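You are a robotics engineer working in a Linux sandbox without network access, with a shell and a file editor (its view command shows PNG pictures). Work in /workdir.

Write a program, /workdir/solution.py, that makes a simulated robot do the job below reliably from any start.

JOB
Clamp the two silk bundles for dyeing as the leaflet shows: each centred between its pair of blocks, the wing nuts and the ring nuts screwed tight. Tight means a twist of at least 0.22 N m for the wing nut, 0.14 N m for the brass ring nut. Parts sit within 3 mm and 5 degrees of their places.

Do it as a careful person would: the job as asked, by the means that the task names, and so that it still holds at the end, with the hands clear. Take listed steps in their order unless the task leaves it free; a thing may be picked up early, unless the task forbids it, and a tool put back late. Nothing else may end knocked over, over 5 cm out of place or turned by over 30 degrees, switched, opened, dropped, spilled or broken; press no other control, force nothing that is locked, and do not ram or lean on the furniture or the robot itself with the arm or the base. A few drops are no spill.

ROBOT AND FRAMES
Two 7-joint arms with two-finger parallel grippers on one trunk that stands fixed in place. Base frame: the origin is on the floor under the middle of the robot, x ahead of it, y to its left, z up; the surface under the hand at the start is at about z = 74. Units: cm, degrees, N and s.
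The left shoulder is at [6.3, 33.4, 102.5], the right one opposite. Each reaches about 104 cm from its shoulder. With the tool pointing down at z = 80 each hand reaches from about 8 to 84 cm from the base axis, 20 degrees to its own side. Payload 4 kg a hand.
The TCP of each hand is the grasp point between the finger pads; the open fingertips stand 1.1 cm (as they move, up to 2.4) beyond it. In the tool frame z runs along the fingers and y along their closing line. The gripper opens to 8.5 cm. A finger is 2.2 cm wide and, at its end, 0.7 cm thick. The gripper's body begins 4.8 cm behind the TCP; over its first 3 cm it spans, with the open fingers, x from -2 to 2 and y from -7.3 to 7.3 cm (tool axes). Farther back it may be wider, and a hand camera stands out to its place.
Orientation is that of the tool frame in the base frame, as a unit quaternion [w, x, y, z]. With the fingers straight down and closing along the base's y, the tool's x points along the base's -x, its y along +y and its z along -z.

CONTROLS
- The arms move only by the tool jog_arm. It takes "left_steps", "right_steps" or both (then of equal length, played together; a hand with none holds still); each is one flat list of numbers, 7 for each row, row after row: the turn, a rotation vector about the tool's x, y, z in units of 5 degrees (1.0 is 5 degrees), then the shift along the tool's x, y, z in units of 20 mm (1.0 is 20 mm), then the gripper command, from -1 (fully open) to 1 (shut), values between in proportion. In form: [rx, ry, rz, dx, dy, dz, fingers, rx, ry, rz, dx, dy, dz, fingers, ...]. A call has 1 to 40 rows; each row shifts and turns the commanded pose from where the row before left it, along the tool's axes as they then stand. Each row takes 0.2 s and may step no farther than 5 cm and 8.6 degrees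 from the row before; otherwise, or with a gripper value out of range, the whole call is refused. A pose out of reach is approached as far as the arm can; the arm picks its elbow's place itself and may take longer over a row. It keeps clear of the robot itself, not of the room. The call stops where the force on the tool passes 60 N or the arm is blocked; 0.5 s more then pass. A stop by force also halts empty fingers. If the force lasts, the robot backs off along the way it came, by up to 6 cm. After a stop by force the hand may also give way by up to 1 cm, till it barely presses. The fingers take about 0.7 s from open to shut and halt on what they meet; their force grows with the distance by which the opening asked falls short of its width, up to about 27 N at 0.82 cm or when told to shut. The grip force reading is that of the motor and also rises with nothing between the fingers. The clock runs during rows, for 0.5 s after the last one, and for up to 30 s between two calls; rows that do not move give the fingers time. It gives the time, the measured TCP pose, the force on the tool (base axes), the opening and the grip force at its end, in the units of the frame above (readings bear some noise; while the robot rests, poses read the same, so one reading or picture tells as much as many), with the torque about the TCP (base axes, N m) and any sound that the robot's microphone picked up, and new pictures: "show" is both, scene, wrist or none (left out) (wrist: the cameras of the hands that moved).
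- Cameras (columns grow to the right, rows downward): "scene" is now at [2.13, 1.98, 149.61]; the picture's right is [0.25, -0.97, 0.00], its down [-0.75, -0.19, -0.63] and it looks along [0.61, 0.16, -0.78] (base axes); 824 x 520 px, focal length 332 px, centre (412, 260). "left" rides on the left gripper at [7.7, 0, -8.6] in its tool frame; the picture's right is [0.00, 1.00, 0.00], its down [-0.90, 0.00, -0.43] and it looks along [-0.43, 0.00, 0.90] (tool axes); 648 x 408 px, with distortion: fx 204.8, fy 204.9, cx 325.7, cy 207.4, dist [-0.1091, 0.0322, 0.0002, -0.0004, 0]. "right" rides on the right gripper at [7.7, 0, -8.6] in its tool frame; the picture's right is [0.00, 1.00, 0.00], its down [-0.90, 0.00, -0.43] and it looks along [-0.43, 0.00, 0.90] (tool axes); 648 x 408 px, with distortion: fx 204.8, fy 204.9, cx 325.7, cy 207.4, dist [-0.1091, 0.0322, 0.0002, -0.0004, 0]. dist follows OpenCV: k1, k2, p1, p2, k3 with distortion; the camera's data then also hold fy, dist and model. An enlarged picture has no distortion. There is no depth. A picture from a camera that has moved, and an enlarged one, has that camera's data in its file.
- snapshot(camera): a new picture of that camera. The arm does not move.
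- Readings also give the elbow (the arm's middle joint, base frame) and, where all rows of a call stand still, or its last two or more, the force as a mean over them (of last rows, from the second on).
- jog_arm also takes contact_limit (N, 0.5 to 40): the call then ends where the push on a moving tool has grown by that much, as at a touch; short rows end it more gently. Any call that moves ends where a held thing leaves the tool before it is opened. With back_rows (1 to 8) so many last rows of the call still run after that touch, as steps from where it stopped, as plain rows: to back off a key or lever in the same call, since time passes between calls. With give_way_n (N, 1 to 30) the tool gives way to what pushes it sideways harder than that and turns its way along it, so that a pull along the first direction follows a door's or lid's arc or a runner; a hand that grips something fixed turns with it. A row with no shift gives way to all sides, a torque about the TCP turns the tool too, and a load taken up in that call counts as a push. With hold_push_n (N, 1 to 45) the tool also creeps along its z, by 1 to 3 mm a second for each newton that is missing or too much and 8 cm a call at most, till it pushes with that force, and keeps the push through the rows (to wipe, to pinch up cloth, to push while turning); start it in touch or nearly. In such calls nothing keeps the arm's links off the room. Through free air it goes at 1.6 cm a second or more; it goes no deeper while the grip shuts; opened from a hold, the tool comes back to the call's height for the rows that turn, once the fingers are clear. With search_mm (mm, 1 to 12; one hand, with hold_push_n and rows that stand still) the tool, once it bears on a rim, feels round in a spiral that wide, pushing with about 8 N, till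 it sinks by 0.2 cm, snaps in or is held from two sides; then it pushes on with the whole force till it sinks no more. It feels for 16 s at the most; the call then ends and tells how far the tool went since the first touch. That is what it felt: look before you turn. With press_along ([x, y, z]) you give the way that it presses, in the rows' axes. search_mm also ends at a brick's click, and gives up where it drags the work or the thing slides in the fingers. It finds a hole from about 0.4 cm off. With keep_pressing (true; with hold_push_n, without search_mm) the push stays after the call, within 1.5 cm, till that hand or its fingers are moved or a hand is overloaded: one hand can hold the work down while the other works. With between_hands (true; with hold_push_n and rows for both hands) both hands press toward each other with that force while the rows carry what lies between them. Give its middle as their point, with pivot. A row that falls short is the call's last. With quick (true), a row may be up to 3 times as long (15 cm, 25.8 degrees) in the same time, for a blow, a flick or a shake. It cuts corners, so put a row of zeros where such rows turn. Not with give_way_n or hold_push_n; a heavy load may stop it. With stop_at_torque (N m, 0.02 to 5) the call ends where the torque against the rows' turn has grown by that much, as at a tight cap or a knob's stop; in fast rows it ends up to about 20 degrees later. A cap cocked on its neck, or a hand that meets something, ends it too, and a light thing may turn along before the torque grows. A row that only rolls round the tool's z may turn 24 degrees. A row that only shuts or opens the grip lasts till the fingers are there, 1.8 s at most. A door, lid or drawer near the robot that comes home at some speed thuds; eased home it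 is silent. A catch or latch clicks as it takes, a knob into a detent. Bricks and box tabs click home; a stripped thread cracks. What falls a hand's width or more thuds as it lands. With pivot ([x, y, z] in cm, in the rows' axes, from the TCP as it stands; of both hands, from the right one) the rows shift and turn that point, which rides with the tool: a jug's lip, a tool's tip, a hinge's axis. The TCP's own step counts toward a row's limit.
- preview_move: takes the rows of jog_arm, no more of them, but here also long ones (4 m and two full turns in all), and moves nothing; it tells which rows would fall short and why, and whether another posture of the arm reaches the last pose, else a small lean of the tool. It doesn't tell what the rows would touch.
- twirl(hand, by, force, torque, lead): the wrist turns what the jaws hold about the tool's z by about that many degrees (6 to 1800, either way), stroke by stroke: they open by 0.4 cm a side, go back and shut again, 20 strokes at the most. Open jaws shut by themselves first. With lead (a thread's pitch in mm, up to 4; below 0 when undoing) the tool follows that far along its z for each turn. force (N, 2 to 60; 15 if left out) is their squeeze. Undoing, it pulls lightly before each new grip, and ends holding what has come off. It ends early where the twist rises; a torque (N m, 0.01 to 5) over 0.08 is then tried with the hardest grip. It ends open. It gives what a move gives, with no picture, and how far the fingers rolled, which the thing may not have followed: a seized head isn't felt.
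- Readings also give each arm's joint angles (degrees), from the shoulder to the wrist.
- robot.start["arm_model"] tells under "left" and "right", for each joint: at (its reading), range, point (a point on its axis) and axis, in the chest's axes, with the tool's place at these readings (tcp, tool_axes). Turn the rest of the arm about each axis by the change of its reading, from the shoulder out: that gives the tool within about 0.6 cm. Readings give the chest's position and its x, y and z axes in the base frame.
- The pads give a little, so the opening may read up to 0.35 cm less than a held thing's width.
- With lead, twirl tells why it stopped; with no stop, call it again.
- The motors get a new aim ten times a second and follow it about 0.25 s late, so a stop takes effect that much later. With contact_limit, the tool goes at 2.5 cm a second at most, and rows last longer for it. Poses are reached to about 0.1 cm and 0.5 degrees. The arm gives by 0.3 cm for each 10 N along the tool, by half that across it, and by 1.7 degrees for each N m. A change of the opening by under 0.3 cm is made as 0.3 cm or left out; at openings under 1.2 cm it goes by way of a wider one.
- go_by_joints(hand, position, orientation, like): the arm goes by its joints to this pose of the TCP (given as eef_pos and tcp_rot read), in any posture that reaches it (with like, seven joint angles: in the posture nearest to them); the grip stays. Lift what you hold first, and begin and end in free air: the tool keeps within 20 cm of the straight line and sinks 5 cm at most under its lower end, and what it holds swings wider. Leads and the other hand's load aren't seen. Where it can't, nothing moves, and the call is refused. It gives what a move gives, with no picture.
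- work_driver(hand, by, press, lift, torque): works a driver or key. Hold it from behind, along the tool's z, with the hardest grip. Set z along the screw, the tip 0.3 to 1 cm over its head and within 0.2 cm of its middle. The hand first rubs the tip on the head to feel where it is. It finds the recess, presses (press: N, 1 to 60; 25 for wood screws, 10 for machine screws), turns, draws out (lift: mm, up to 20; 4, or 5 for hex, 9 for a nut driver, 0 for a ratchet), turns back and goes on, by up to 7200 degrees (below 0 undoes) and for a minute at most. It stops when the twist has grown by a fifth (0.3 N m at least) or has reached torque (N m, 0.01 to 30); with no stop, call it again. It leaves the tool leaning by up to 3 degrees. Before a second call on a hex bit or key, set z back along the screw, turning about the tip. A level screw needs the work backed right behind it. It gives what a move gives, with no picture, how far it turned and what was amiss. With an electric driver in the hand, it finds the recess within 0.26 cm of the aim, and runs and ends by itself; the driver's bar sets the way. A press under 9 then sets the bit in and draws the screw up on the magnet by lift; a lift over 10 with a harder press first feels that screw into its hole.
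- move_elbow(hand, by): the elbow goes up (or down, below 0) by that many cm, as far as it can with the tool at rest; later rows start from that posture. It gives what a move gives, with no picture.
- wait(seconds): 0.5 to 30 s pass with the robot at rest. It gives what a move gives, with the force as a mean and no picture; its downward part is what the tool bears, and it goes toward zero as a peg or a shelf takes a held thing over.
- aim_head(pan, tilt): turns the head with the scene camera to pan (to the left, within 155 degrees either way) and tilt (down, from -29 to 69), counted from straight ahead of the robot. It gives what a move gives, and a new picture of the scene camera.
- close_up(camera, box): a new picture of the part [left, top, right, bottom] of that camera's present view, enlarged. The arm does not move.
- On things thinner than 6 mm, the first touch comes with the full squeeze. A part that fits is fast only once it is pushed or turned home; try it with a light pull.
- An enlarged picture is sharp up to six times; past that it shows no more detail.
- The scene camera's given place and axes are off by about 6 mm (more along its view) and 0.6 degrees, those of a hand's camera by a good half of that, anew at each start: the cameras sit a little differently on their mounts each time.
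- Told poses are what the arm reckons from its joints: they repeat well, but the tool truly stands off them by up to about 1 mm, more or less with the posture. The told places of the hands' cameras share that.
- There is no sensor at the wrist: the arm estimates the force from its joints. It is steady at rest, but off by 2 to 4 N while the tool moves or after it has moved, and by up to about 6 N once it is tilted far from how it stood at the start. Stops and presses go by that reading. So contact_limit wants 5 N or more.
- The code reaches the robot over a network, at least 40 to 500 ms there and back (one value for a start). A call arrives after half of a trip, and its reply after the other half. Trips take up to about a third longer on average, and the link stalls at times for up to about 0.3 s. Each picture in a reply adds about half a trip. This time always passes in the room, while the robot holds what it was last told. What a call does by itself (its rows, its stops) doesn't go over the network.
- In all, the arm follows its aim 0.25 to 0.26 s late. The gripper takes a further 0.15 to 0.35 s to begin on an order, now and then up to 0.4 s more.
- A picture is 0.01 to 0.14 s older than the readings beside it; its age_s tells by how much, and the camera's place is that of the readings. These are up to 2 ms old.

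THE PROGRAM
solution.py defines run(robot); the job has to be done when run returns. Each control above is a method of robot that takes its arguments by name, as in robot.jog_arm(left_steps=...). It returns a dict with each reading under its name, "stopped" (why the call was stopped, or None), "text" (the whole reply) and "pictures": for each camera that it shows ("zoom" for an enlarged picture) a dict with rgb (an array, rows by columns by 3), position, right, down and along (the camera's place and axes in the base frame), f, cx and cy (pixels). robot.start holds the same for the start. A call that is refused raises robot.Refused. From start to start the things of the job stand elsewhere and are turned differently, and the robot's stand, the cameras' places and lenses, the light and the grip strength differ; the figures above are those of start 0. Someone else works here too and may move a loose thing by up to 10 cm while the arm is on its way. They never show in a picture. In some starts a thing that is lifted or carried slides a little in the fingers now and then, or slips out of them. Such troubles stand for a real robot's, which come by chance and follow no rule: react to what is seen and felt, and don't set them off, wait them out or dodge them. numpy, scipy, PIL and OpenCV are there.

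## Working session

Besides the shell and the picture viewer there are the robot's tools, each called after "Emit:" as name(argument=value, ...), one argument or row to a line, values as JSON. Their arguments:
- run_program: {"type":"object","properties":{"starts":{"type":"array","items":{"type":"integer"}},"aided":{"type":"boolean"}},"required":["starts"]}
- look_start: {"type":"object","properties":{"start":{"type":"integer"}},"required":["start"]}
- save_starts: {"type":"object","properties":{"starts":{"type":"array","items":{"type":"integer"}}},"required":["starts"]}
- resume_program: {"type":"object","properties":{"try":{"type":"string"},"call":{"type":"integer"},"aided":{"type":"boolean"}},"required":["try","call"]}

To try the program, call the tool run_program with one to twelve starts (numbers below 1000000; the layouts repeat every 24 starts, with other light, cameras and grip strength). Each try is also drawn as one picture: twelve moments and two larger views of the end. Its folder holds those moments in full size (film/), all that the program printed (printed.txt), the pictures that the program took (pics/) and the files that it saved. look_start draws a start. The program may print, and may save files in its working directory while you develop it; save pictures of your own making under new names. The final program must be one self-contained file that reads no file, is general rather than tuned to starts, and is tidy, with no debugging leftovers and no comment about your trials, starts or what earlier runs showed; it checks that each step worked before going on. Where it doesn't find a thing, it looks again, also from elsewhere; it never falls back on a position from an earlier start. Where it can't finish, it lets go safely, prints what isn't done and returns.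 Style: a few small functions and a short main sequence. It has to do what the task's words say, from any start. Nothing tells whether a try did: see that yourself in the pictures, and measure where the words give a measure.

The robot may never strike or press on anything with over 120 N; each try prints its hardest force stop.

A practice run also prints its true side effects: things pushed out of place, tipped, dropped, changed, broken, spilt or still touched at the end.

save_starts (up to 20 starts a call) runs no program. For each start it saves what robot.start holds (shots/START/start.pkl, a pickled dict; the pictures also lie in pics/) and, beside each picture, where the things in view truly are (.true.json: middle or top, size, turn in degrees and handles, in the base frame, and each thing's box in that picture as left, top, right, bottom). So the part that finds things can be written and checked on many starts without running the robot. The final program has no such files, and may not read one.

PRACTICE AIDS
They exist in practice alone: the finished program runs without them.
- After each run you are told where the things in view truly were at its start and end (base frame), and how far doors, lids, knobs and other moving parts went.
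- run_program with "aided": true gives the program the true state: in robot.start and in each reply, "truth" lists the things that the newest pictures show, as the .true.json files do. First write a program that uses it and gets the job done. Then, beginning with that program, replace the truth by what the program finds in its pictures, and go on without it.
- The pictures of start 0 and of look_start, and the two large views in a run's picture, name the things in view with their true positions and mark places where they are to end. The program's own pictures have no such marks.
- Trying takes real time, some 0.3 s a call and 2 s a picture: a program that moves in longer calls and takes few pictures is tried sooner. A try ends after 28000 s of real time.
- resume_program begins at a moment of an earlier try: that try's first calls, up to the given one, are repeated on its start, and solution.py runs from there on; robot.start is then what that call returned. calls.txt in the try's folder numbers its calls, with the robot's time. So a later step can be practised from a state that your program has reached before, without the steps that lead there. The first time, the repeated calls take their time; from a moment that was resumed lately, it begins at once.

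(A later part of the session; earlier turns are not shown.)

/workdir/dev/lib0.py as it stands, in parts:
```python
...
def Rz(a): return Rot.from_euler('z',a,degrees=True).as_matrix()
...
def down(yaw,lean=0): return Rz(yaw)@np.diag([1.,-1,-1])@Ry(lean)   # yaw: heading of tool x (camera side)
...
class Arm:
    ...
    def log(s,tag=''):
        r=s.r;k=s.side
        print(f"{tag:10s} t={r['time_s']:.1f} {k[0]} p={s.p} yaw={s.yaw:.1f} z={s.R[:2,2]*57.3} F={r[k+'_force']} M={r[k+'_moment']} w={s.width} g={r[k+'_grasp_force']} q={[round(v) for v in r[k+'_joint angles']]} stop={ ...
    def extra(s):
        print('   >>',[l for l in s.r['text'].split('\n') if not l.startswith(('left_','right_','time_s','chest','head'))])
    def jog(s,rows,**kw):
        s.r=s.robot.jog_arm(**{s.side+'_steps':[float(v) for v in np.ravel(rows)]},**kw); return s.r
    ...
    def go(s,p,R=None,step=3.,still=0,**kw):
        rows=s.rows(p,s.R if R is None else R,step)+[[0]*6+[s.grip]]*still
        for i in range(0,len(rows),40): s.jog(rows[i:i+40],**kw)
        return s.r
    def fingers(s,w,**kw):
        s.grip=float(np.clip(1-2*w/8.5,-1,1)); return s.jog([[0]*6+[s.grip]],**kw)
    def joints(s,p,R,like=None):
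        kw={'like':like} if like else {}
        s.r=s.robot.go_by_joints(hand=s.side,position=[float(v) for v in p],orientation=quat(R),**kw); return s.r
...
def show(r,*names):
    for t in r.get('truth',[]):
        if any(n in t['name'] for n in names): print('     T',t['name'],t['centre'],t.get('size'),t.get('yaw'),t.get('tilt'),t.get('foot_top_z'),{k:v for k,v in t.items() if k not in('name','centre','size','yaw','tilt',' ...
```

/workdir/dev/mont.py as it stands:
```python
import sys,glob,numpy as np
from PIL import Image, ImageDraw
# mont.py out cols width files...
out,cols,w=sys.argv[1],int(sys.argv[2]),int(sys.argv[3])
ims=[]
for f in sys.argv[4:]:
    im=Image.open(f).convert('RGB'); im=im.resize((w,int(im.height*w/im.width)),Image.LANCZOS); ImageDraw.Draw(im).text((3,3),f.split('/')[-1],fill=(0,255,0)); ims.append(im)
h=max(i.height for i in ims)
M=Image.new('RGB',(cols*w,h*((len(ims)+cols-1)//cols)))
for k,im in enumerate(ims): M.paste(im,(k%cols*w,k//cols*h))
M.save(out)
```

View /tmp/m.png

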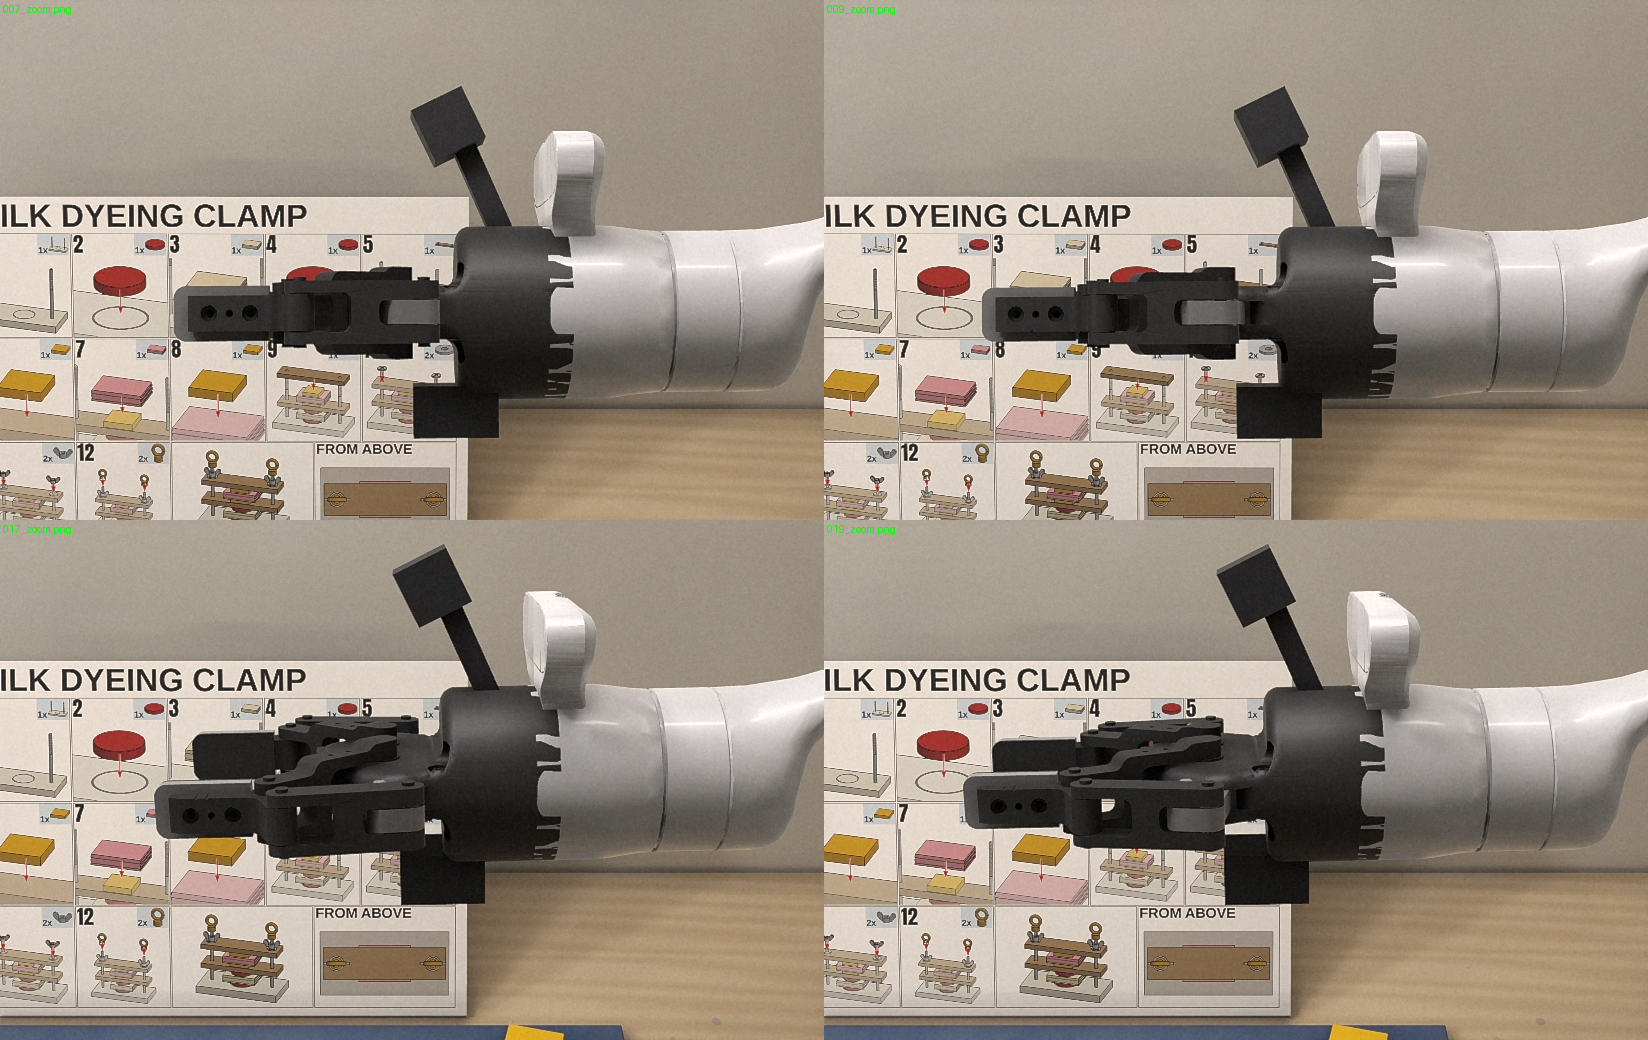

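```bash
cd /workdir && cat >> dev/lib0.py <<'E'
def project(c,P):
    q=(np.asarray(P,float)-c['position'])@np.array([c['right'],c['down'],c['along']]).T
    x=q[...,:2]/q[...,2:]
    if 'dist' in c:
        r2=(x**2).sum(-1,keepdims=True); x=x*(1+c['dist'][0]*r2+c['dist'][1]*r2**2)
    return x*c['f']+[c['cx'],c['cy']]
def handcam(a):
    c=dict(f=204.8,cx=325.7,cy=207.4,dist=[-0.1091,0.0322]); R=a.R
    c.update(position=a.p+R@[7.7,0,-8.6],right=R@[0,1,0],down=R@[-.9025,0,-.4305],along=R@[-.4305,0,.9025]); return c
def keep(r,tag):
    pickle.dump(r,open(tag+'.pkl','wb'))
    for k,c in r['pictures'].items(): cv2.imwrite(tag+'.png',c['rgb'][...,::-1])
def zoom(a,P,z,tag):
    u,v=project(handcam(a),P); w,h=324/z,204/z
    u=np.clip(u,w,648-w); v=np.clip(v,h,408-h)
    r=a.robot.close_up(camera=a.side,box=[int(u-w),int(v-h),int(u+w),int(v+h)]); r['arm']=dict(a.r,pictures={}); r['side']=a.side; keep(r,tag); return r
def szoom(robot,c,P,z,tag):
    u,v=project(c,P); w,h=412/z,260/z
    r=robot.close_up(camera='scene',box=[int(u-w),int(v-h),int(u+w),int(v+h)]); keep(r,tag); return r
def home(L,R):
    L.joints([50,35,100],down(0),like=[0,25,0,85,0,72,0]); L.log('home'); L.extra()
    R.joints([50,-30,100],down(0),like=[0,25,0,85,0,72,0]); R.log('home'); R.extra()
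E
cat > dev/e2.py <<'E'
def run(robot):
    L,R=Arm(robot,'left'),Arm(robot,'right')
    home(L,R)
    R.go([36,-20,90],down(0)); R.log('table')
    for w in (8.5,5.7,2.4,0):
        R.fingers(w); R.log('w'); r=zoom(R,R.p,2.5,f'fing{w}')
    print({k:v for k,v in r['pictures']['zoom'].items() if k!='rgb'},r['pictures']['zoom']['rgb'].shape,[k for k in r])
    R.fingers(8.5)
    R.go([45,-15,96],down(0)); R.go([57,-6,95],down(0)); R.log('base')
    for i in range(3): R.jog([[0]*6+[-1]]*2); R.log('still')
    for i in range(5): R.jog([[0,0,0,.015,0,0,-1]]); R.log('x+.03')
    for i in range(5): R.jog([[0,0,0,0,-.015,0,-1]]); R.log('y+.03')
    for i in range(5): R.jog([[0,0,0,-.015,.015,0,-1]]); R.log('xy-.03')
    for yaw in (-120,-50,20,90,160):
        R.go([57,-6,95],down(yaw),still=2); R.log('yaw'); zoom(R,[59.5,-3.5,80],1.5,f'base{yaw}'); zoom(R,[59.5,-3.5,76.5],6,f'circ{yaw}')
        if yaw in (-50,20,90): zoom(R,[59.5,-11,90.5],6,f'rodA{yaw}'); zoom(R,[59.5,4,90.5],6,f'rodB{yaw}')
    R.go([50.5,-20.5,95],down(90)); R.go([50.5,-20.5,82],down(90),still=2); zoom(R,[50.5,-20.5,75.8],6,'wing90'); zoom(R,[50.5,-30.5,77],6,'ring90')
    R.go([50.5,-20.5,82],down(0),still=2); zoom(R,[50.5,-20.5,75.8],6,'wing0')
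    R.go([50.5,-30.5,84],down(0),still=2); zoom(R,[50.5,-30.5,77],6,'ring0')
    R.go([42,-25.5,84],down(170),still=2); R.go([42,-25.5,78],down(170),still=2); zoom(R,[50.5,-30.5,77],6,'ringside'); zoom(R,[50.5,-20.5,75.8],6,'wingside')
E
cat dev/lib0.py dev/e2.py > solution.py
```

```text
(no output)
```

Emit:
run_program(
  starts=[2],
  aided=true,
)

```text
start 2: the program ran to its end; ended at 76 s after 65 calls; force stops 0; side effects: none; picture: runs/005_start2/film.png
truly, at the start (base frame, cm): clamp base middle [59.5, -3.5, 82.7], turned -90.0 degrees; red round block middle [72.5, -21.0, 75.4], turned 90.0 degrees; red round block middle [63.0, -31.0, 75.4], turned 90.0 degrees; cream silk bundle middle [52.5, 14.0, 75.8], turned 93.0 degrees; clamp bar middle [72.5, 19.0, 75.5], turned 90.0 degrees; yellow square block middle [72.5, -31.0, 75.4], turned 90.0 degrees; yellow square block middle [63.0, -21.0, 75.4], turned 90.0 degrees; pink silk bundle middle [52.5, 25.2, 75.8], turned 88.0 degrees; clamp bar middle [63.0, 19.0, 75.5], turned 90.0 degrees; steel washer middle [72.5, 0.5, 75.8], turned 90.0 degrees; steel washer middle [72.5, -7.5, 75.8], turned 90.0 degrees; wing nut middle [55.2, -19.7, 75.8], turned 42.0 degrees; brass ring nut middle [56.0, -30.5, 77.0], turned 90.0 degrees; wing nut middle [50.5, -20.5, 75.8], turned 90.0 degrees; brass ring nut middle [50.5, -30.5, 77.0], turned 90.0 degrees; blue work board middle [62.0, -3.5, 74.8], turned -90.0 degrees
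truly, at the end (base frame, cm): clamp base middle [59.5, -3.5, 82.7], turned -90.0 degrees; red round block middle [72.5, -21.0, 75.4], turned 90.0 degrees; red round block middle [63.0, -31.0, 75.4], turned 90.0 degrees; cream silk bundle middle [52.5, 14.0, 75.8], turned 93.0 degrees; clamp bar middle [72.5, 19.0, 75.5], turned 90.0 degrees; yellow square block middle [72.5, -31.0, 75.4], turned 90.0 degrees; yellow square block middle [63.0, -21.0, 75.4], turned 90.0 degrees; pink silk bundle middle [52.5, 25.2, 75.8], turned 88.0 degrees; clamp bar middle [63.0, 19.0, 75.5], turned 90.0 degrees; steel washer middle [72.5, 0.5, 75.8], turned 90.0 degrees; steel washer middle [72.5, -7.5, 75.8], turned 90.0 degrees; wing nut middle [55.2, -19.7, 75.8], turned 42.0 degrees; brass ring nut middle [56.0, -30.5, 77.0], turned 90.0 degrees; wing nut middle [50.5, -20.5, 75.8], turned 90.0 degrees; brass ring nut middle [50.5, -30.5, 77.0], turned 90.0 degrees; blue work board middle [62.0, -3.5, 74.8], turned -90.0 degrees
5.03] yaw=0.0 z=[0. 0.] F=[-0.9, -1.5, 2.2] M=[0.32, -0.18, 0.0] w=8.53 g=0.0 q=[24, 41, -6, 65, 4, 75, -30] stop=None
y+.03      t=35.0 r p=[57.11 -6.12 95.04] yaw=0.0 z=[0. 0.] F=[-0.9, -1.5, 2.2] M=[0.31, -0.18, 0.0] w=8.53 g=0.1 q=[24, 41, -6, 65, 4, 75, -30] stop=None
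y+.03      t=35.8 r p=[57.12 -5.99 95.02] yaw=0.0 z=[0. 0.] F=[0.1, -0.6, 0.6] M=[0.19, -0.08, -0.03] w=8.53 g=0.0 q=[25, 41, -6, 64, 4, 75, -31] stop=None
y+.03      t=36.6 r p=[57.12 -6.   95.02] yaw=0.0 z=[0. 0.] F=[0.2, -0.6, 0.7] M=[0.18, -0.08, -0.03] w=8.53 g=0.0 q=[25, 41, -6, 64, 4, 75, -31] stop=None
y+.03      t=37.3 r p=[57.12 -6.   95.03] yaw=0.0 z=[0. 0.] F=[0.2, -0.5, 0.6] M=[0.17, -0.07, -0.03] w=8.53 g=0.0 q=[25, 41, -6, 64, 4, 75, -31] stop=None
y+.03      t=38.1 r p=[57.14 -5.91 95.03] yaw=0.0 z=[0. 0.] F=[1.2, -0.8, 1.1] M=[0.16, 0.08, -0.11] w=8.53 g=0.0 q=[25, 41, -6, 64, 4, 75, -31] stop=None
xy-.03     t=38.8 r p=[57.15 -5.93 95.02] yaw=0.0 z=[0. 0.] F=[1.2, -0.8, 1.1] M=[0.18, 0.08, -0.11] w=8.53 g=0.0 q=[25, 41, -6, 64, 4, 75, -31] stop=None
xy-.03     t=39.6 r p=[57.03 -6.01 95.07] yaw=0.0 z=[0. 0.] F=[-0.1, 0.3, 2.7] M=[-0.01, -0.07, -0.04] w=8.53 g=0.1 q=[25, 41, -6, 65, 4, 75, -31] stop=None
xy-.03     t=40.4 r p=[57.03 -6.01 95.05] yaw=0.0 z=[0. 0.] F=[-0.1, 0.2, 2.7] M=[-0.02, -0.06, -0.04] w=8.53 g=0.0 q=[25, 41, -6, 65, 4, 75, -31] stop=None
xy-.03     t=41.1 r p=[57.04 -6.1  95.04] yaw=0.0 z=[0. 0.] F=[-0.3, 0.3, 2.3] M=[0.04, -0.06, -0.05] w=8.53 g=0.0 q=[24, 41, -6, 65, 4, 74, -31] stop=None
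xy-.03     t=41.9 r p=[57.03 -6.09 95.05] yaw=0.0 z=[0. 0.] F=[-0.2, 0.3, 2.3] M=[0.04, -0.05, -0.06] w=8.53 g=0.0 q=[24, 41, -6, 65, 4, 74, -31] stop=None
yaw        t=45.8 r p=[56.97 -6.02 95.03] yaw=-120.2 z=[ 0.015 -0.256] F=[0.6, 0.0, 0.7] M=[0.04, -0.03, 0.06] w=8.53 g=0.0 q=[39, 41, 22, 65, -15, 76, -138] stop=None
yaw        t=48.8 r p=[56.95 -5.99 95.03] yaw=-50.2 z=[0.201 0.159] F=[-0.3, 1.2, 1.8] M=[-0.1, -0.04, 0.02] w=8.53 g=0.1 q=[31, 40, 6, 65, -4, 74, -75] stop=None
yaw        t=52.0 r p=[57.   -5.94 95.03] yaw=20.1 z=[-0.318 -0.173] F=[1.0, -0.8, 0.8] M=[0.3, 0.14, -0.01] w=8.53 g=0.1 q=[23, 42, -10, 64, 7, 75, -12] stop=None
yaw        t=55.2 r p=[56.96 -6.05 95.01] yaw=89.8 z=[0.406 0.243] F=[-1.5, -1.6, 0.1] M=[0.37, -0.22, 0.04] w=8.53 g=0.0 q=[15, 43, -26, 65, 18, 75, 50] stop=None
yaw        t=58.4 r p=[57.08 -5.98 94.98] yaw=160.2 z=[-0.133 -0.093] F=[0.7, 0.0, 1.3] M=[0.11, 0.0, 0.22] w=8.53 g=0.1 q=[9, 47, -41, 64, 29, 79, 114] stop=None
```

```bash
cd /workdir; D=$(ls -d runs/*|tail -1); echo $D; cut -c1-200 $D/printed.txt | sed 's/M=.*w=/w=/'; ls $D | tr '\n' ' '
```

```text
runs/005_start2
home       t=7.8 l p=[ 50.    35.03 100.  ] yaw=-0.1 z=[-0.115 -0.114] F=[0.4, -1.0, 0.7] w=8.53 g=0.0 q=[-2, 20, 2, 90, -1, 70, 4] stop=None
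   >> []
home       t=15.5 r p=[ 50.01 -29.94  99.93] yaw=0.2 z=[-0.229 -0.23 ] F=[-0.7, -1.9, 1.2] w=8.53 g=0.2 q=[2, 21, -3, 90, 1, 70, -5] stop=None
   >> []
table      t=17.5 r p=[ 36.05 -19.91  90.01] yaw=-0.0 z=[0.115 0.229] F=[-0.6, -1.2, 2.6] w=8.53 g=0.1 q=[16, 15, -8, 120, 3, 45, -26] stop=None
w          t=18.3 r p=[ 36.07 -19.94  90.05] yaw=-0.0 z=[0.115 0.458] F=[0.7, -1.5, 1.7] w=8.53 g=0.1 q=[16, 15, -8, 120, 2, 45, -26] stop=None
w          t=19.7 r p=[ 36.07 -19.95  90.05] yaw=-0.0 z=[0.115 0.344] F=[0.6, -1.4, 1.8] w=5.72 g=0.1 q=[16, 15, -8, 120, 2, 45, -26] stop=None
w          t=21.2 r p=[ 36.07 -19.94  90.05] yaw=-0.0 z=[0.115 0.344] F=[0.7, -1.4, 1.7] w=2.4 g=0.2 q=[16, 15, -8, 120, 2, 45, -26] stop=None
w          t=22.6 r p=[ 36.07 -19.94  90.05] yaw=-0.0 z=[0.115 0.344] F=[0.6, -1.5, 1.7] w=0.0 g=20.7 q=[16, 15, -8, 120, 2, 45, -26] stop=None
{'position': array([ 43.65, -20.  ,  98.65]), 'right': array([-0.   , -1.   , -0.006]), 'down': array([-0.902, -0.002,  0.431]), 'along': array([-0.431,  0.005, -0.902]), 'f': 472.8, 'cx': 324.1, 'cy'
base       t=27.6 r p=[56.99 -6.08 94.99] yaw=-0.0 z=[-0.115 -0.115] F=[-1.8, 0.3, 3.3] w=8.53 g=0.0 q=[25, 41, -6, 65, 4, 75, -31] stop=None
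still      t=28.6 r p=[56.97 -6.11 95.01] yaw=0.0 z=[0. 0.] F=[-1.3, 0.1, 1.9] w=8.53 g=0.2 q=[24, 41, -6, 65, 4, 74, -31] stop=None
still      t=29.5 r p=[56.97 -6.11 95.01] yaw=0.0 z=[0. 0.] F=[-1.3, 0.2, 1.9] w=8.53 g=0.0 q=[24, 41, -6, 65, 4, 74, -31] stop=None
still      t=30.5 r p=[56.97 -6.11 95.  ] yaw=0.0 z=[0. 0.] F=[-1.3, 0.1, 1.9] w=8.53 g=0.0 q=[24, 41, -6, 65, 4, 74, -31] stop=None
x+.03      t=31.3 r p=[56.97 -6.11 95.01] yaw=0.0 z=[0. 0.] F=[-1.3, 0.1, 1.8] w=8.53 g=0.1 q=[24, 41, -6, 65, 4, 74, -31] stop=None
x+.03      t=32.0 r p=[57.04 -6.15 94.98] yaw=0.0 z=[0. 0.] F=[0.7, 0.4, 3.0] w=8.53 g=0.1 q=[24, 41, -6, 65, 4, 74, -31] stop=None
x+.03      t=32.8 r p=[57.01 -6.12 95.02] yaw=0.0 z=[0. 0.] F=[1.3, 0.1, 2.9] w=8.53 g=0.0 q=[24, 41, -6, 65, 4, 74, -31] stop=None
x+.03      t=33.5 r p=[57.11 -6.13 95.02] yaw=0.0 z=[0. 0.] F=[-1.0, -1.6, 2.2] w=8.53 g=0.0 q=[24, 41, -6, 64, 4, 75, -30] stop=None
x+.03      t=34.3 r p=[57.11 -6.12 95.03] yaw=0.0 z=[0. 0.] F=[-0.9, -1.5, 2.2] w=8.53 g=0.0 q=[24, 41, -6, 65, 4, 75, -30] stop=None
y+.03      t=35.0 r p=[57.11 -6.12 95.04] yaw=0.0 z=[0. 0.] F=[-0.9, -1.5, 2.2] w=8.53 g=0.1 q=[24, 41, -6, 65, 4, 75, -30] stop=None
y+.03      t=35.8 r p=[57.12 -5.99 95.02] yaw=0.0 z=[0. 0.] F=[0.1, -0.6, 0.6] w=8.53 g=0.0 q=[25, 41, -6, 64, 4, 75, -31] stop=None
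y+.03      t=36.6 r p=[57.12 -6.   95.02] yaw=0.0 z=[0. 0.] F=[0.2, -0.6, 0.7] w=8.53 g=0.0 q=[25, 41, -6, 64, 4, 75, -31] stop=None
y+.03      t=37.3 r p=[57.12 -6.   95.03] yaw=0.0 z=[0. 0.] F=[0.2, -0.5, 0.6] w=8.53 g=0.0 q=[25, 41, -6, 64, 4, 75, -31] stop=None
y+.03      t=38.1 r p=[57.14 -5.91 95.03] yaw=0.0 z=[0. 0.] F=[1.2, -0.8, 1.1] w=8.53 g=0.0 q=[25, 41, -6, 64, 4, 75, -31] stop=None
xy-.03     t=38.8 r p=[57.15 -5.93 95.02] yaw=0.0 z=[0. 0.] F=[1.2, -0.8, 1.1] w=8.53 g=0.0 q=[25, 41, -6, 64, 4, 75, -31] stop=None
xy-.03     t=39.6 r p=[57.03 -6.01 95.07] yaw=0.0 z=[0. 0.] F=[-0.1, 0.3, 2.7] w=8.53 g=0.1 q=[25, 41, -6, 65, 4, 75, -31] stop=None
xy-.03     t=40.4 r p=[57.03 -6.01 95.05] yaw=0.0 z=[0. 0.] F=[-0.1, 0.2, 2.7] w=8.53 g=0.0 q=[25, 41, -6, 65, 4, 75, -31] stop=None
xy-.03     t=41.1 r p=[57.04 -6.1  95.04] yaw=0.0 z=[0. 0.] F=[-0.3, 0.3, 2.3] w=8.53 g=0.0 q=[24, 41, -6, 65, 4, 74, -31] stop=None
xy-.03     t=41.9 r p=[57.03 -6.09 95.05] yaw=0.0 z=[0. 0.] F=[-0.2, 0.3, 2.3] w=8.53 g=0.0 q=[24, 41, -6, 65, 4, 74, -31] stop=None
yaw        t=45.8 r p=[56.97 -6.02 95.03] yaw=-120.2 z=[ 0.015 -0.256] F=[0.6, 0.0, 0.7] w=8.53 g=0.0 q=[39, 41, 22, 65, -15, 76, -138] stop=None
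yaw        t=48.8 r p=[56.95 -5.99 95.03] yaw=-50.2 z=[0.201 0.159] F=[-0.3, 1.2, 1.8] w=8.53 g=0.1 q=[31, 40, 6, 65, -4, 74, -75] stop=None
yaw        t=52.0 r p=[57.   -5.94 95.03] yaw=20.1 z=[-0.318 -0.173] F=[1.0, -0.8, 0.8] w=8.53 g=0.1 q=[23, 42, -10, 64, 7, 75, -12] stop=None
yaw        t=55.2 r p=[56.96 -6.05 95.01] yaw=89.8 z=[0.406 0.243] F=[-1.5, -1.6, 0.1] w=8.53 g=0.0 q=[15, 43, -26, 65, 18, 75, 50] stop=None
yaw        t=58.4 r p=[57.08 -5.98 94.98] yaw=160.2 z=[-0.133 -0.093] F=[0.7, 0.0, 1.3] w=8.53 g=0.1 q=[9, 47, -41, 64, 29, 79, 114] stop=None
base-120.pkl base-120.png base-50.pkl base-50.png base160.pkl base160.png base20.pkl base20.png base90.pkl base90.png calls.txt circ-120.pkl circ-120.png circ-50.pkl circ-50.png circ160.pkl circ160.png circ20.pkl circ20.png circ90.pkl circ90.png film film.png fing0.pkl fing0.png fing2.4.pkl fing2.4.png fing5.7.pkl fing5.7.png fing8.5.pkl fing8.5.png pics printed.txt ring0.pkl ring0.png ring90.pkl ring90.png ringside.pkl ringside.png rodA-50.pkl rodA-50.png rodA20.pkl rodA20.png rodA90.pkl rodA90.png rodB-50.pkl rodB-50.png rodB20.pkl rodB20.png rodB90.pkl rodB90.png solution.py wing0.pkl wing0.png wing90.pkl wing90.png wingside.pkl wingside.png 
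```

```bash
cd /workdir/runs/005_start2 && python3 ../../dev/mont.py /tmp/m.png 3 600 fing8.5.png fing2.4.png fing0.png base-50.png base90.png circ20.png rodA20.png rodB90.png rodA90.png;  python3 ../../dev/mont.py /tmp/m2.png 3 600 wing90.png wing0.png wingside.png ring90.png ring0.png ringside.png; grep position printed.txt
```

```text
{'position': array([ 43.65, -20.  ,  98.65]), 'right': array([-0.   , -1.   , -0.006]), 'down': array([-0.902, -0.002,  0.431]), 'along': array([-0.431,  0.005, -0.902]), 'f': 472.8, 'cx': 324.1, 'cy': 56.3, 'age_s': 0.079} (411, 648, 3) ['stopped', 'text', '2.31 times; it has an f, cx and cy of its own', 'truth', 'pictures', 'arm', 'side']
```

View /tmp/m.png

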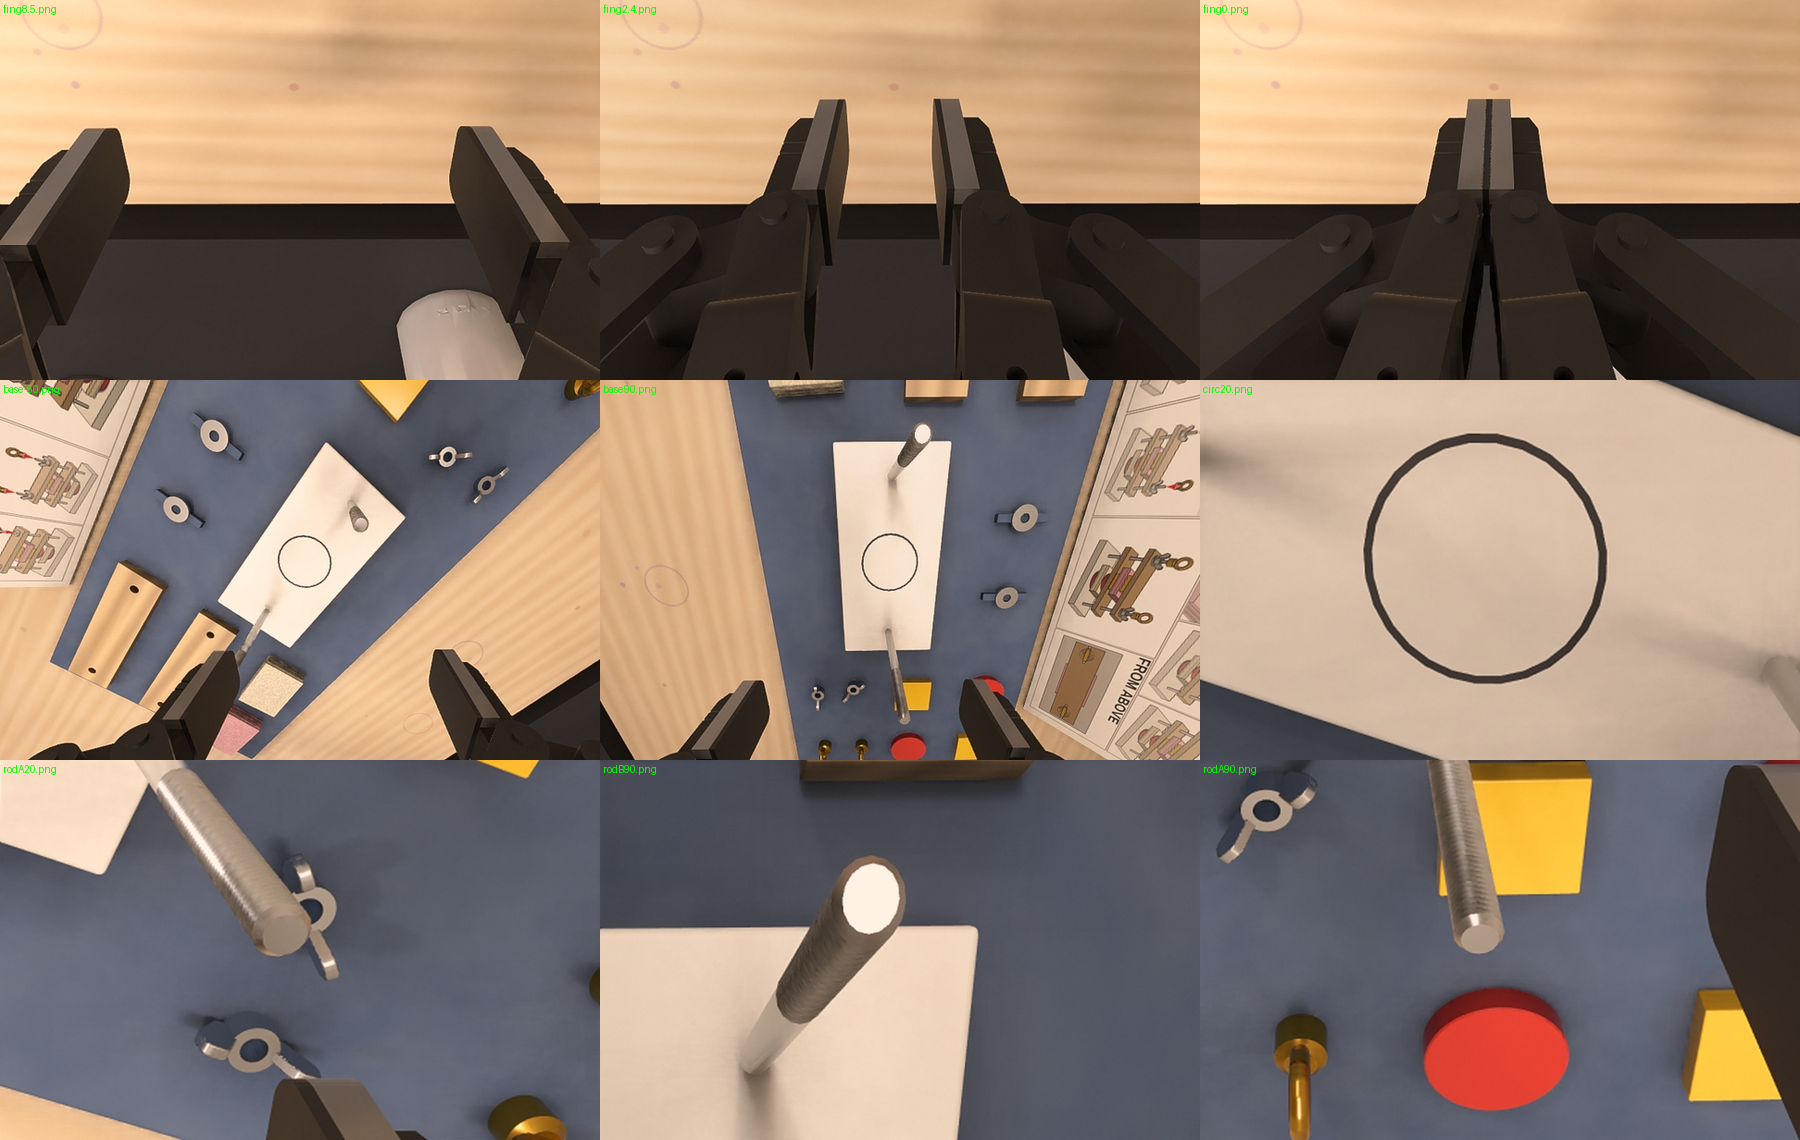

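View /tmp/m2.png

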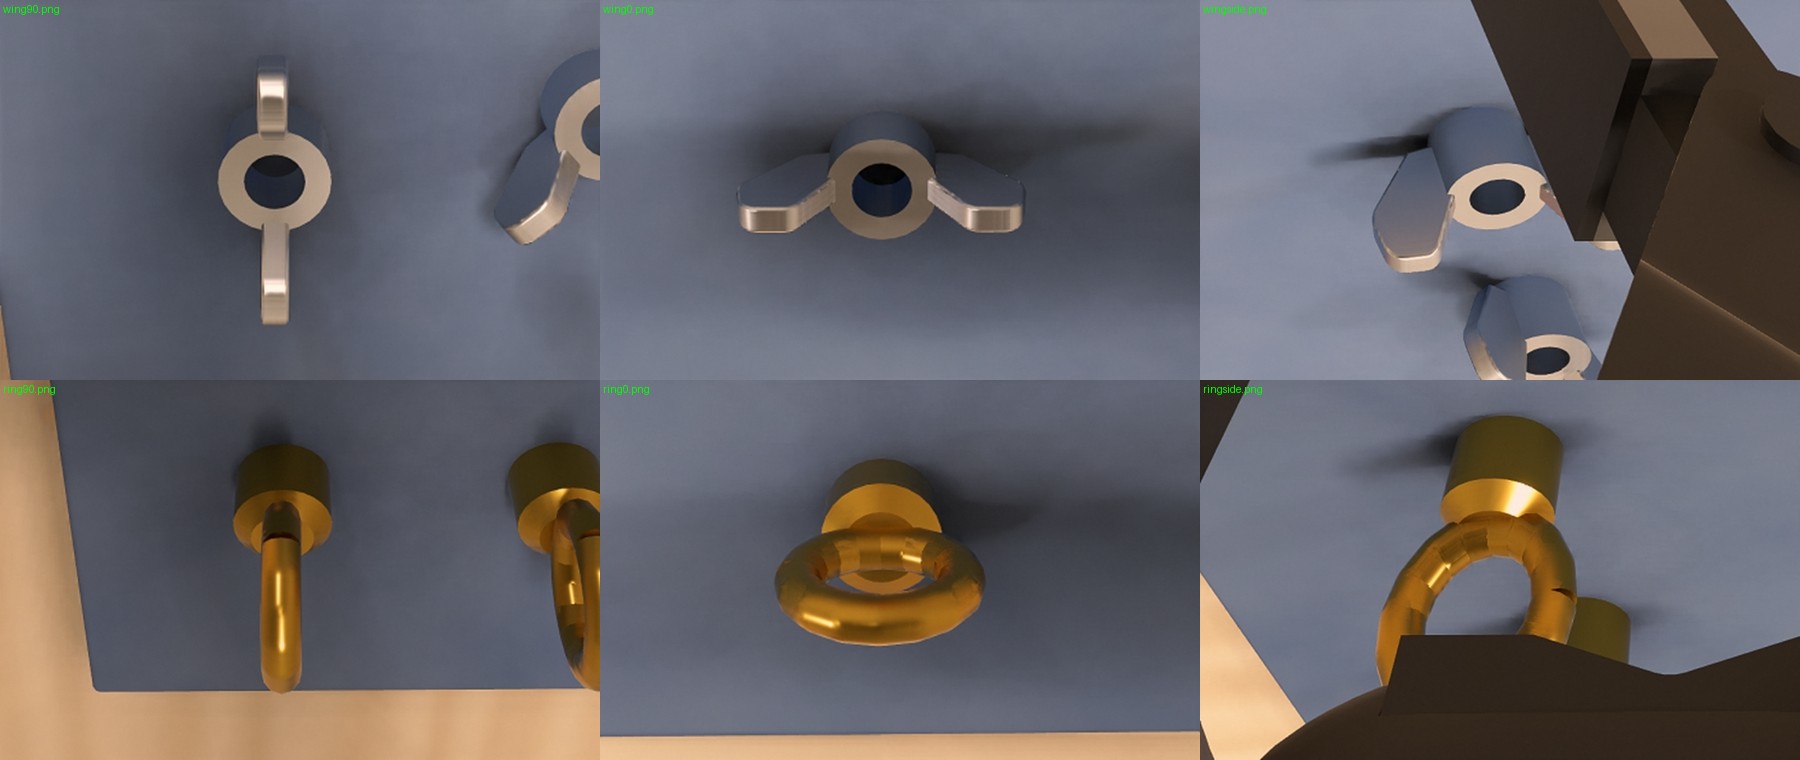

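```bash
cd /workdir && cat > dev/m1.py <<'E'
from lib0 import *
from scipy.optimize import least_squares
from scipy.ndimage import map_coordinates
D='/workdir/runs/005_start2/'
def load(t):
    r=pickle.load(open(D+t+'.pkl','rb')); c=r['pictures']['zoom']; c['arm']=r['arm']; return c
def corr(c,m):
    A=np.array([c['right'],c['down'],c['along']]).T; B=A@Rot.from_rotvec(m[3:6],degrees=True).as_matrix()
    return dict(c,position=c['position']+A@m[:3],right=B[:,0],down=B[:,1],along=B[:,2])
def ray(c,uv):
    uv=np.asarray(uv,float); return ((uv[...,:1]-c['cx'])*c['right']+(uv[...,1:]-c['cy'])*c['down'])/c['f']+c['along']
def onz(c,uv,z):
    d=ray(c,uv); return c['position']+d*((z-c['position'][2])/d[...,2:])
cs=[load(f'circ{y}') for y in (-120,-50,20,90,160)]
pts=[]
for c in cs:
    R=Rot.from_quat(c['arm']['right_tcp_rot'],scalar_first=True).as_matrix(); print(R.T@(c['position']-c['arm']['right_eef_pos']),(R.T@c['along']*1000),(R.T@c['right']*1000),c['f'],c['cx'],c['cy'],c['rgb'].shape)
    g=c['rgb'].min(2); m=(g<110).astype(np.uint8); n,l,st,ce=cv2.connectedComponentsWithStats(m)
    k=min([i for i in range(1,n) if st[i,4]>2000],key=lambda i:np.hypot(*(ce[i]-[324,204]))); v,u=np.nonzero(l==k); pts.append(np.c_[u,v][::10])
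def res(x):
    out=[]
    for c,p in zip(cs,pts):
        P=onz(corr(c,x),p,x[8]); out.append((np.hypot(*(P[:,:2]-x[6:8]).T)-x[9])/0.05/np.sqrt(len(p))*5)
    return np.r_[np.concatenate(out),x[:3]/.3,x[3:6]/.35]
s=least_squares(res,np.r_[np.zeros(6),59.5,-3.5,76.5,2.8]); x=s.x; print(x, np.sqrt(np.diag(np.linalg.inv(s.jac.T@s.jac))))
for c,p in zip(cs,pts):
    P=onz(corr(c,x),p,x[8]); q=least_squares(lambda q:np.hypot(*(P[:,:2]-q[:2]).T)-q[2],[59,-3,3]).x; rr=np.hypot(*(P[:,:2]-q[:2]).T); print(q,np.percentile(rr,[1,99]))
def tri(obs):
    return least_squares(lambda P:np.concatenate([project(corr(load(t),x),P)-np.array(uv)*1.08 for t,uv in obs]),[55,-10,80])
s=tri([('rodA20',(284,169)),('rodA90',(280,178))]); print('rodA',s.x,s.fun)
c=corr(load('rodB90'),x); print('rodB',onz(c,np.array([272,139])*1.08,s.x[2]),onz(c,np.array([[243,139],[300,139],[235,139],[305,139]])*1.08,s.x[2]))
c=corr(load('base90'),x); print('base',onz(c,np.array([[233,62],[351,61],[330,269],[246,270]])*1.08,x[8]))
s=tri([('wing90',(274,181)),('wing0',(282,189)),('wingside',(297,196))]); print('wing top',s.x,s.fun)
c=corr(load('wing90'),x); print(onz(c,np.array([[218,181],[244,181],[305,181],[331,181]])*1.08,s.x[2])-s.x, onz(c,np.array([[262,300],[288,300]])*1.08,76.8)-s.x)
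def onx(c,uv,X):
    d=ray(c,np.array(uv)*1.08); return c['position']+d*((X-c['position'][0])/d[...,:1])
c=corr(load('wingside'),x); print('wing outline',onx(c,[[232,148],[209,151],[173,215],[172,228],[188,258],[200,261],[230,257],[240,245],[250,200]],s.x[0]-.17)-[*s.x[:2],74.9])
s=tri([('ring90',(282,143)),('ring0',(281,155)),('ringside',(299,126))]); print('collar top',s.x,s.fun)
E
cd dev && python3 m1.py
```

```text
[ 7.763  0.067 -8.571] [-430.01     2.022  902.801] [  0.141 999.953  -2.168] 1212.6 364.9 273.8 (411, 648, 3)
[ 7.636  0.068 -8.6  ] [-431.576    3.081  902.045] [  0.177 999.989  -3.369] 1199.4 479.7 406.4 (411, 648, 3)
[ 7.571  0.014 -8.558] [-431.993   -2.152  901.918] [  -1.79  1000.083    1.531] 1182.7 394.2 557.2 (411, 648, 3)
[ 7.666 -0.061 -8.578] [-431.829   -1.968  901.88 ] [  -1.562 1000.023    1.46 ] 1185.2 219.5 522.7 (411, 648, 3)
[ 7.76  -0.057 -8.587] [-428.49    -0.12   903.507] [   0.217 1000.009    0.286] 1204.3 188.2 352.4 (411, 648, 3)
[ 0.244  1.245  0.632 -0.743  0.101 -0.016 58.845 -3.902 81.689  2.274] [0.11  0.25  0.292 0.28  0.281 0.339 0.081 0.087 0.923 0.093]
[58.853 -3.922  2.273] [2.191 2.357]
[58.837 -3.902  2.277] [2.194 2.358]
[58.845 -3.897  2.272] [2.192 2.353]
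[58.836 -3.911  2.275] [2.193 2.356]
[58.852 -3.879  2.274] [2.195 2.352]
rodA [ 59.038 -10.232  92.88 ] [ 1.799  3.321  2.13  -3.861]
rodB [58.929  2.421 92.88 ] [[58.67   2.421 92.88 ]
 [59.18   2.42  92.88 ]
 [58.598  2.421 92.88 ]
 [59.224  2.42  92.88 ]]
base [[ 54.683   4.331  81.689]
 [ 62.826   4.372  81.689]
 [ 62.983 -12.035  81.689]
 [ 54.842 -12.087  81.689]]
wing top [ 50.013 -20.844  77.554] [-24.406 -17.201  27.713 -19.477  14.136  12.336]
[[-0.44  -0.234  0.   ]
 [-0.101 -0.233  0.   ]
 [ 0.696 -0.232  0.   ]
 [ 1.036 -0.231  0.   ]] [[ 0.08  -2.588 -0.754]
 [ 0.459 -2.587 -0.754]]
wing outline [[-0.17  -0.827  1.737]
 [-0.17  -1.173  1.742]
 [-0.17  -1.934  2.647]
 [-0.17  -1.993  2.83 ]
 [-0.17  -1.878  3.263]
 [-0.17  -1.729  3.321]
 [-0.17  -1.319  3.311]
 [-0.17  -1.14   3.167]
 [-0.17  -0.813  2.558]]
collar top [ 49.958 -30.295  77.496] [-22.921  -8.538 -12.147 -19.372 -17.381   9.367]
```

```bash
cd /workdir/dev && sed -i 's|x\[:3\]/.3,x\[3:6\]/.35\]|x[:3]/.3,x[3:6]/.35,(x[8]-76.5)*1000,(x[9]-2.775)*1000]|; s|; print(R.T@(c.*||' m1.py && python3 m1.py
```

```text
[ 0.222  0.029  0.383 -0.364  0.251  0.026 59.273 -3.437 76.5    2.775] [0.123 0.123 0.045 0.246 0.26  0.337 0.018 0.017 0.001 0.001]
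[59.288 -3.461  2.77 ] [2.669 2.872]
[59.275 -3.432  2.775] [2.677 2.872]
[59.251 -3.444  2.775] [2.678 2.872]
[59.284 -3.436  2.779] [2.679 2.877]
[59.268 -3.414  2.775] [2.678 2.871]
rodA [ 59.452 -11.085  90.325] [ 1.339  2.433  1.553 -2.835]
rodB [59.339  4.19  90.325] [[59.024  4.191 90.325]
 [59.643  4.19  90.325]
 [58.937  4.191 90.325]
 [59.697  4.19  90.325]]
base [[ 54.195   6.644  76.5  ]
 [ 64.175   6.704  76.5  ]
 [ 64.343 -13.337  76.5  ]
 [ 54.414 -13.391  76.5  ]]
wing top [ 50.333 -20.439  75.97 ] [ 3.174  0.681 -4.759  3.298 -4.595 -0.487]
[[-0.843  0.009  0.   ]
 [-0.471  0.01   0.   ]
 [ 0.402  0.011  0.   ]
 [ 0.774  0.011  0.   ]] [[-0.208 -1.463  0.83 ]
 [ 0.161 -1.463  0.83 ]]
wing outline [[-0.17  -0.717  0.255]
 [-0.17  -1.101  0.259]
 [-0.17  -1.951  1.266]
 [-0.17  -2.017  1.469]
 [-0.17  -1.892  1.953]
 [-0.17  -1.727  2.017]
 [-0.17  -1.272  2.008]
 [-0.17  -1.072  1.848]
 [-0.17  -0.706  1.17 ]]
collar top [ 50.369 -30.5    75.945] [ 1.939 -4.544  2.885  3.183  0.567  2.089]
```

```bash
cd /workdir && cat >> dev/lib0.py <<'E'
def tip(w): return 2.4-5.715+np.sqrt(5.715**2-(w/2-.6)**2)
def fine(a,p,R,tol=.05,n=4):
    a.go(p,R,still=1)
    for i in range(n):
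        if np.linalg.norm((a.p-p)[:2])<tol and abs(a.p[2]-p[2])<.1: break
        a.go(a.p+.7*(p-a.p),R,still=1)
def over(a,p,R,z=96):
    if a.p[2]<z-1: a.go([*a.p[:2],z])
    a.go([*p[:2],z],R)
def pick(a,c,yaw,w,lift=.2,d=0,lean=0,z0=74.87,zc=90):
    R=down(yaw,lean); p=np.array([*c[:2],z0+lift])+Rz(yaw)@[d,0,0]-R[:,2]*tip(w)+[0,0,1.1*np.sin(np.radians(abs(lean)))*.7]
    a.grip=1-2*min(8.5,w+2)/8.5
    over(a,p,R,zc); a.go(p+[0,0,2],R); fine(a,p,R); a.log('at'); a.fingers(0); a.log('shut'); a.extra()
    rel=a.R.T@(np.array([*c[:2],z0])-a.p)
    a.go(p+[0,0,3],step=.7); a.log('lift'); return rel
def place(a,rel,g,yaw,w,lean=0,zc=95,thread=False):
    R=down(yaw,lean); p=np.array(g)-R@rel
    over(a,p,R,zc)
    if thread:
        q=np.array([*g[:2],90.8])-R@rel; fine(a,q,R); a.log('above'); zoom(a,a.p+2*R[:,2],1.5,f'thr{a.r["time_s"]:.0f}')
        a.go(q-[0,0,1.8],R,step=.15,contact_limit=6); a.log('thread'); a.extra()
        a.robot.snapshot(camera='scene')
        if a.r['stopped']: return False
    a.go(p+[0,0,.6],R,step=.5,contact_limit=8); a.log('down')
    if not a.r['stopped']:
        fine(a,p+[0,0,.5],R); a.go(p-[0,0,.6],R,step=.1,contact_limit=5); a.log('touch')
    a.fingers(min(8.5,w+1.2)); a.log('open'); a.go([*a.p[:2],zc]); a.extra(); return True
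E
cat > dev/e3.py <<'E'
def run(robot):
    L,R=Arm(robot,'left'),Arm(robot,'right')
    home(L,R); r=robot.snapshot(camera='scene')
    B=[59.5,-3.5]
    def park(a): a.go([50,28,98] if a is L else [50,-30,98],down(0))
    rel=pick(R,[63,-31],30,5.2); place(R,rel,B+[76.47],40,5.2); park(R); show(R.r,'red','base')
    rel=pick(L,[52.5,14],-87,5.7,.8,2.5); place(L,rel,B+[77.47],-90,5.7); park(L); show(L.r,'cream','base')
    rel=pick(R,[72.5,-21],30,5.2); place(R,rel,B+[79.27],40,5.2); park(R); show(R.r,'red','cream')
    rel=pick(L,[63,19],-90,5,.2,2); ok=place(L,rel,B+[80.27],-90,5,thread=True); show(L.r,'bar','cream','base')
    if not ok: return
    park(L)
    rel=pick(R,[63,-21],90,4.6); place(R,rel,B+[81.47],90,4.6); park(R); show(R.r,'yellow')
    rel=pick(L,[52.5,25.2],-92,5.7,.5,0); place(L,rel,B+[82.47],-90,5.7); park(L); show(L.r,'pink')
    rel=pick(R,[72.5,-31],90,4.6); place(R,rel,B+[84.27],90,4.6); park(R); show(R.r,'yellow')
    rel=pick(L,[72.5,19],-90,5,.2,0); ok=place(L,rel,B+[85.27],-90,5,thread=True); show(L.r,'bar','silk','base')
    if not ok: return
    park(L)
    rel=pick(R,[72.5,-7.5],0,2.4,-.4,0,15,z0=75.67,zc=95); ok=place(R,rel,[59.5,-11.1,86.47],20,2.4,15,thread=True); show(R.r,'washer')
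    if not ok: return
    rel=pick(R,[72.5,.5],0,2.4,-.4,0,15,z0=75.67,zc=95); ok=place(R,rel,[59.5,4.1,86.47],20,2.4,15,thread=True); show(R.r,'washer')
    park(R); szoom(robot,r['pictures']['scene'],B+[84],6,'end')
E
cat dev/lib0.py dev/e3.py > solution.py
```

```text
(no output)
```

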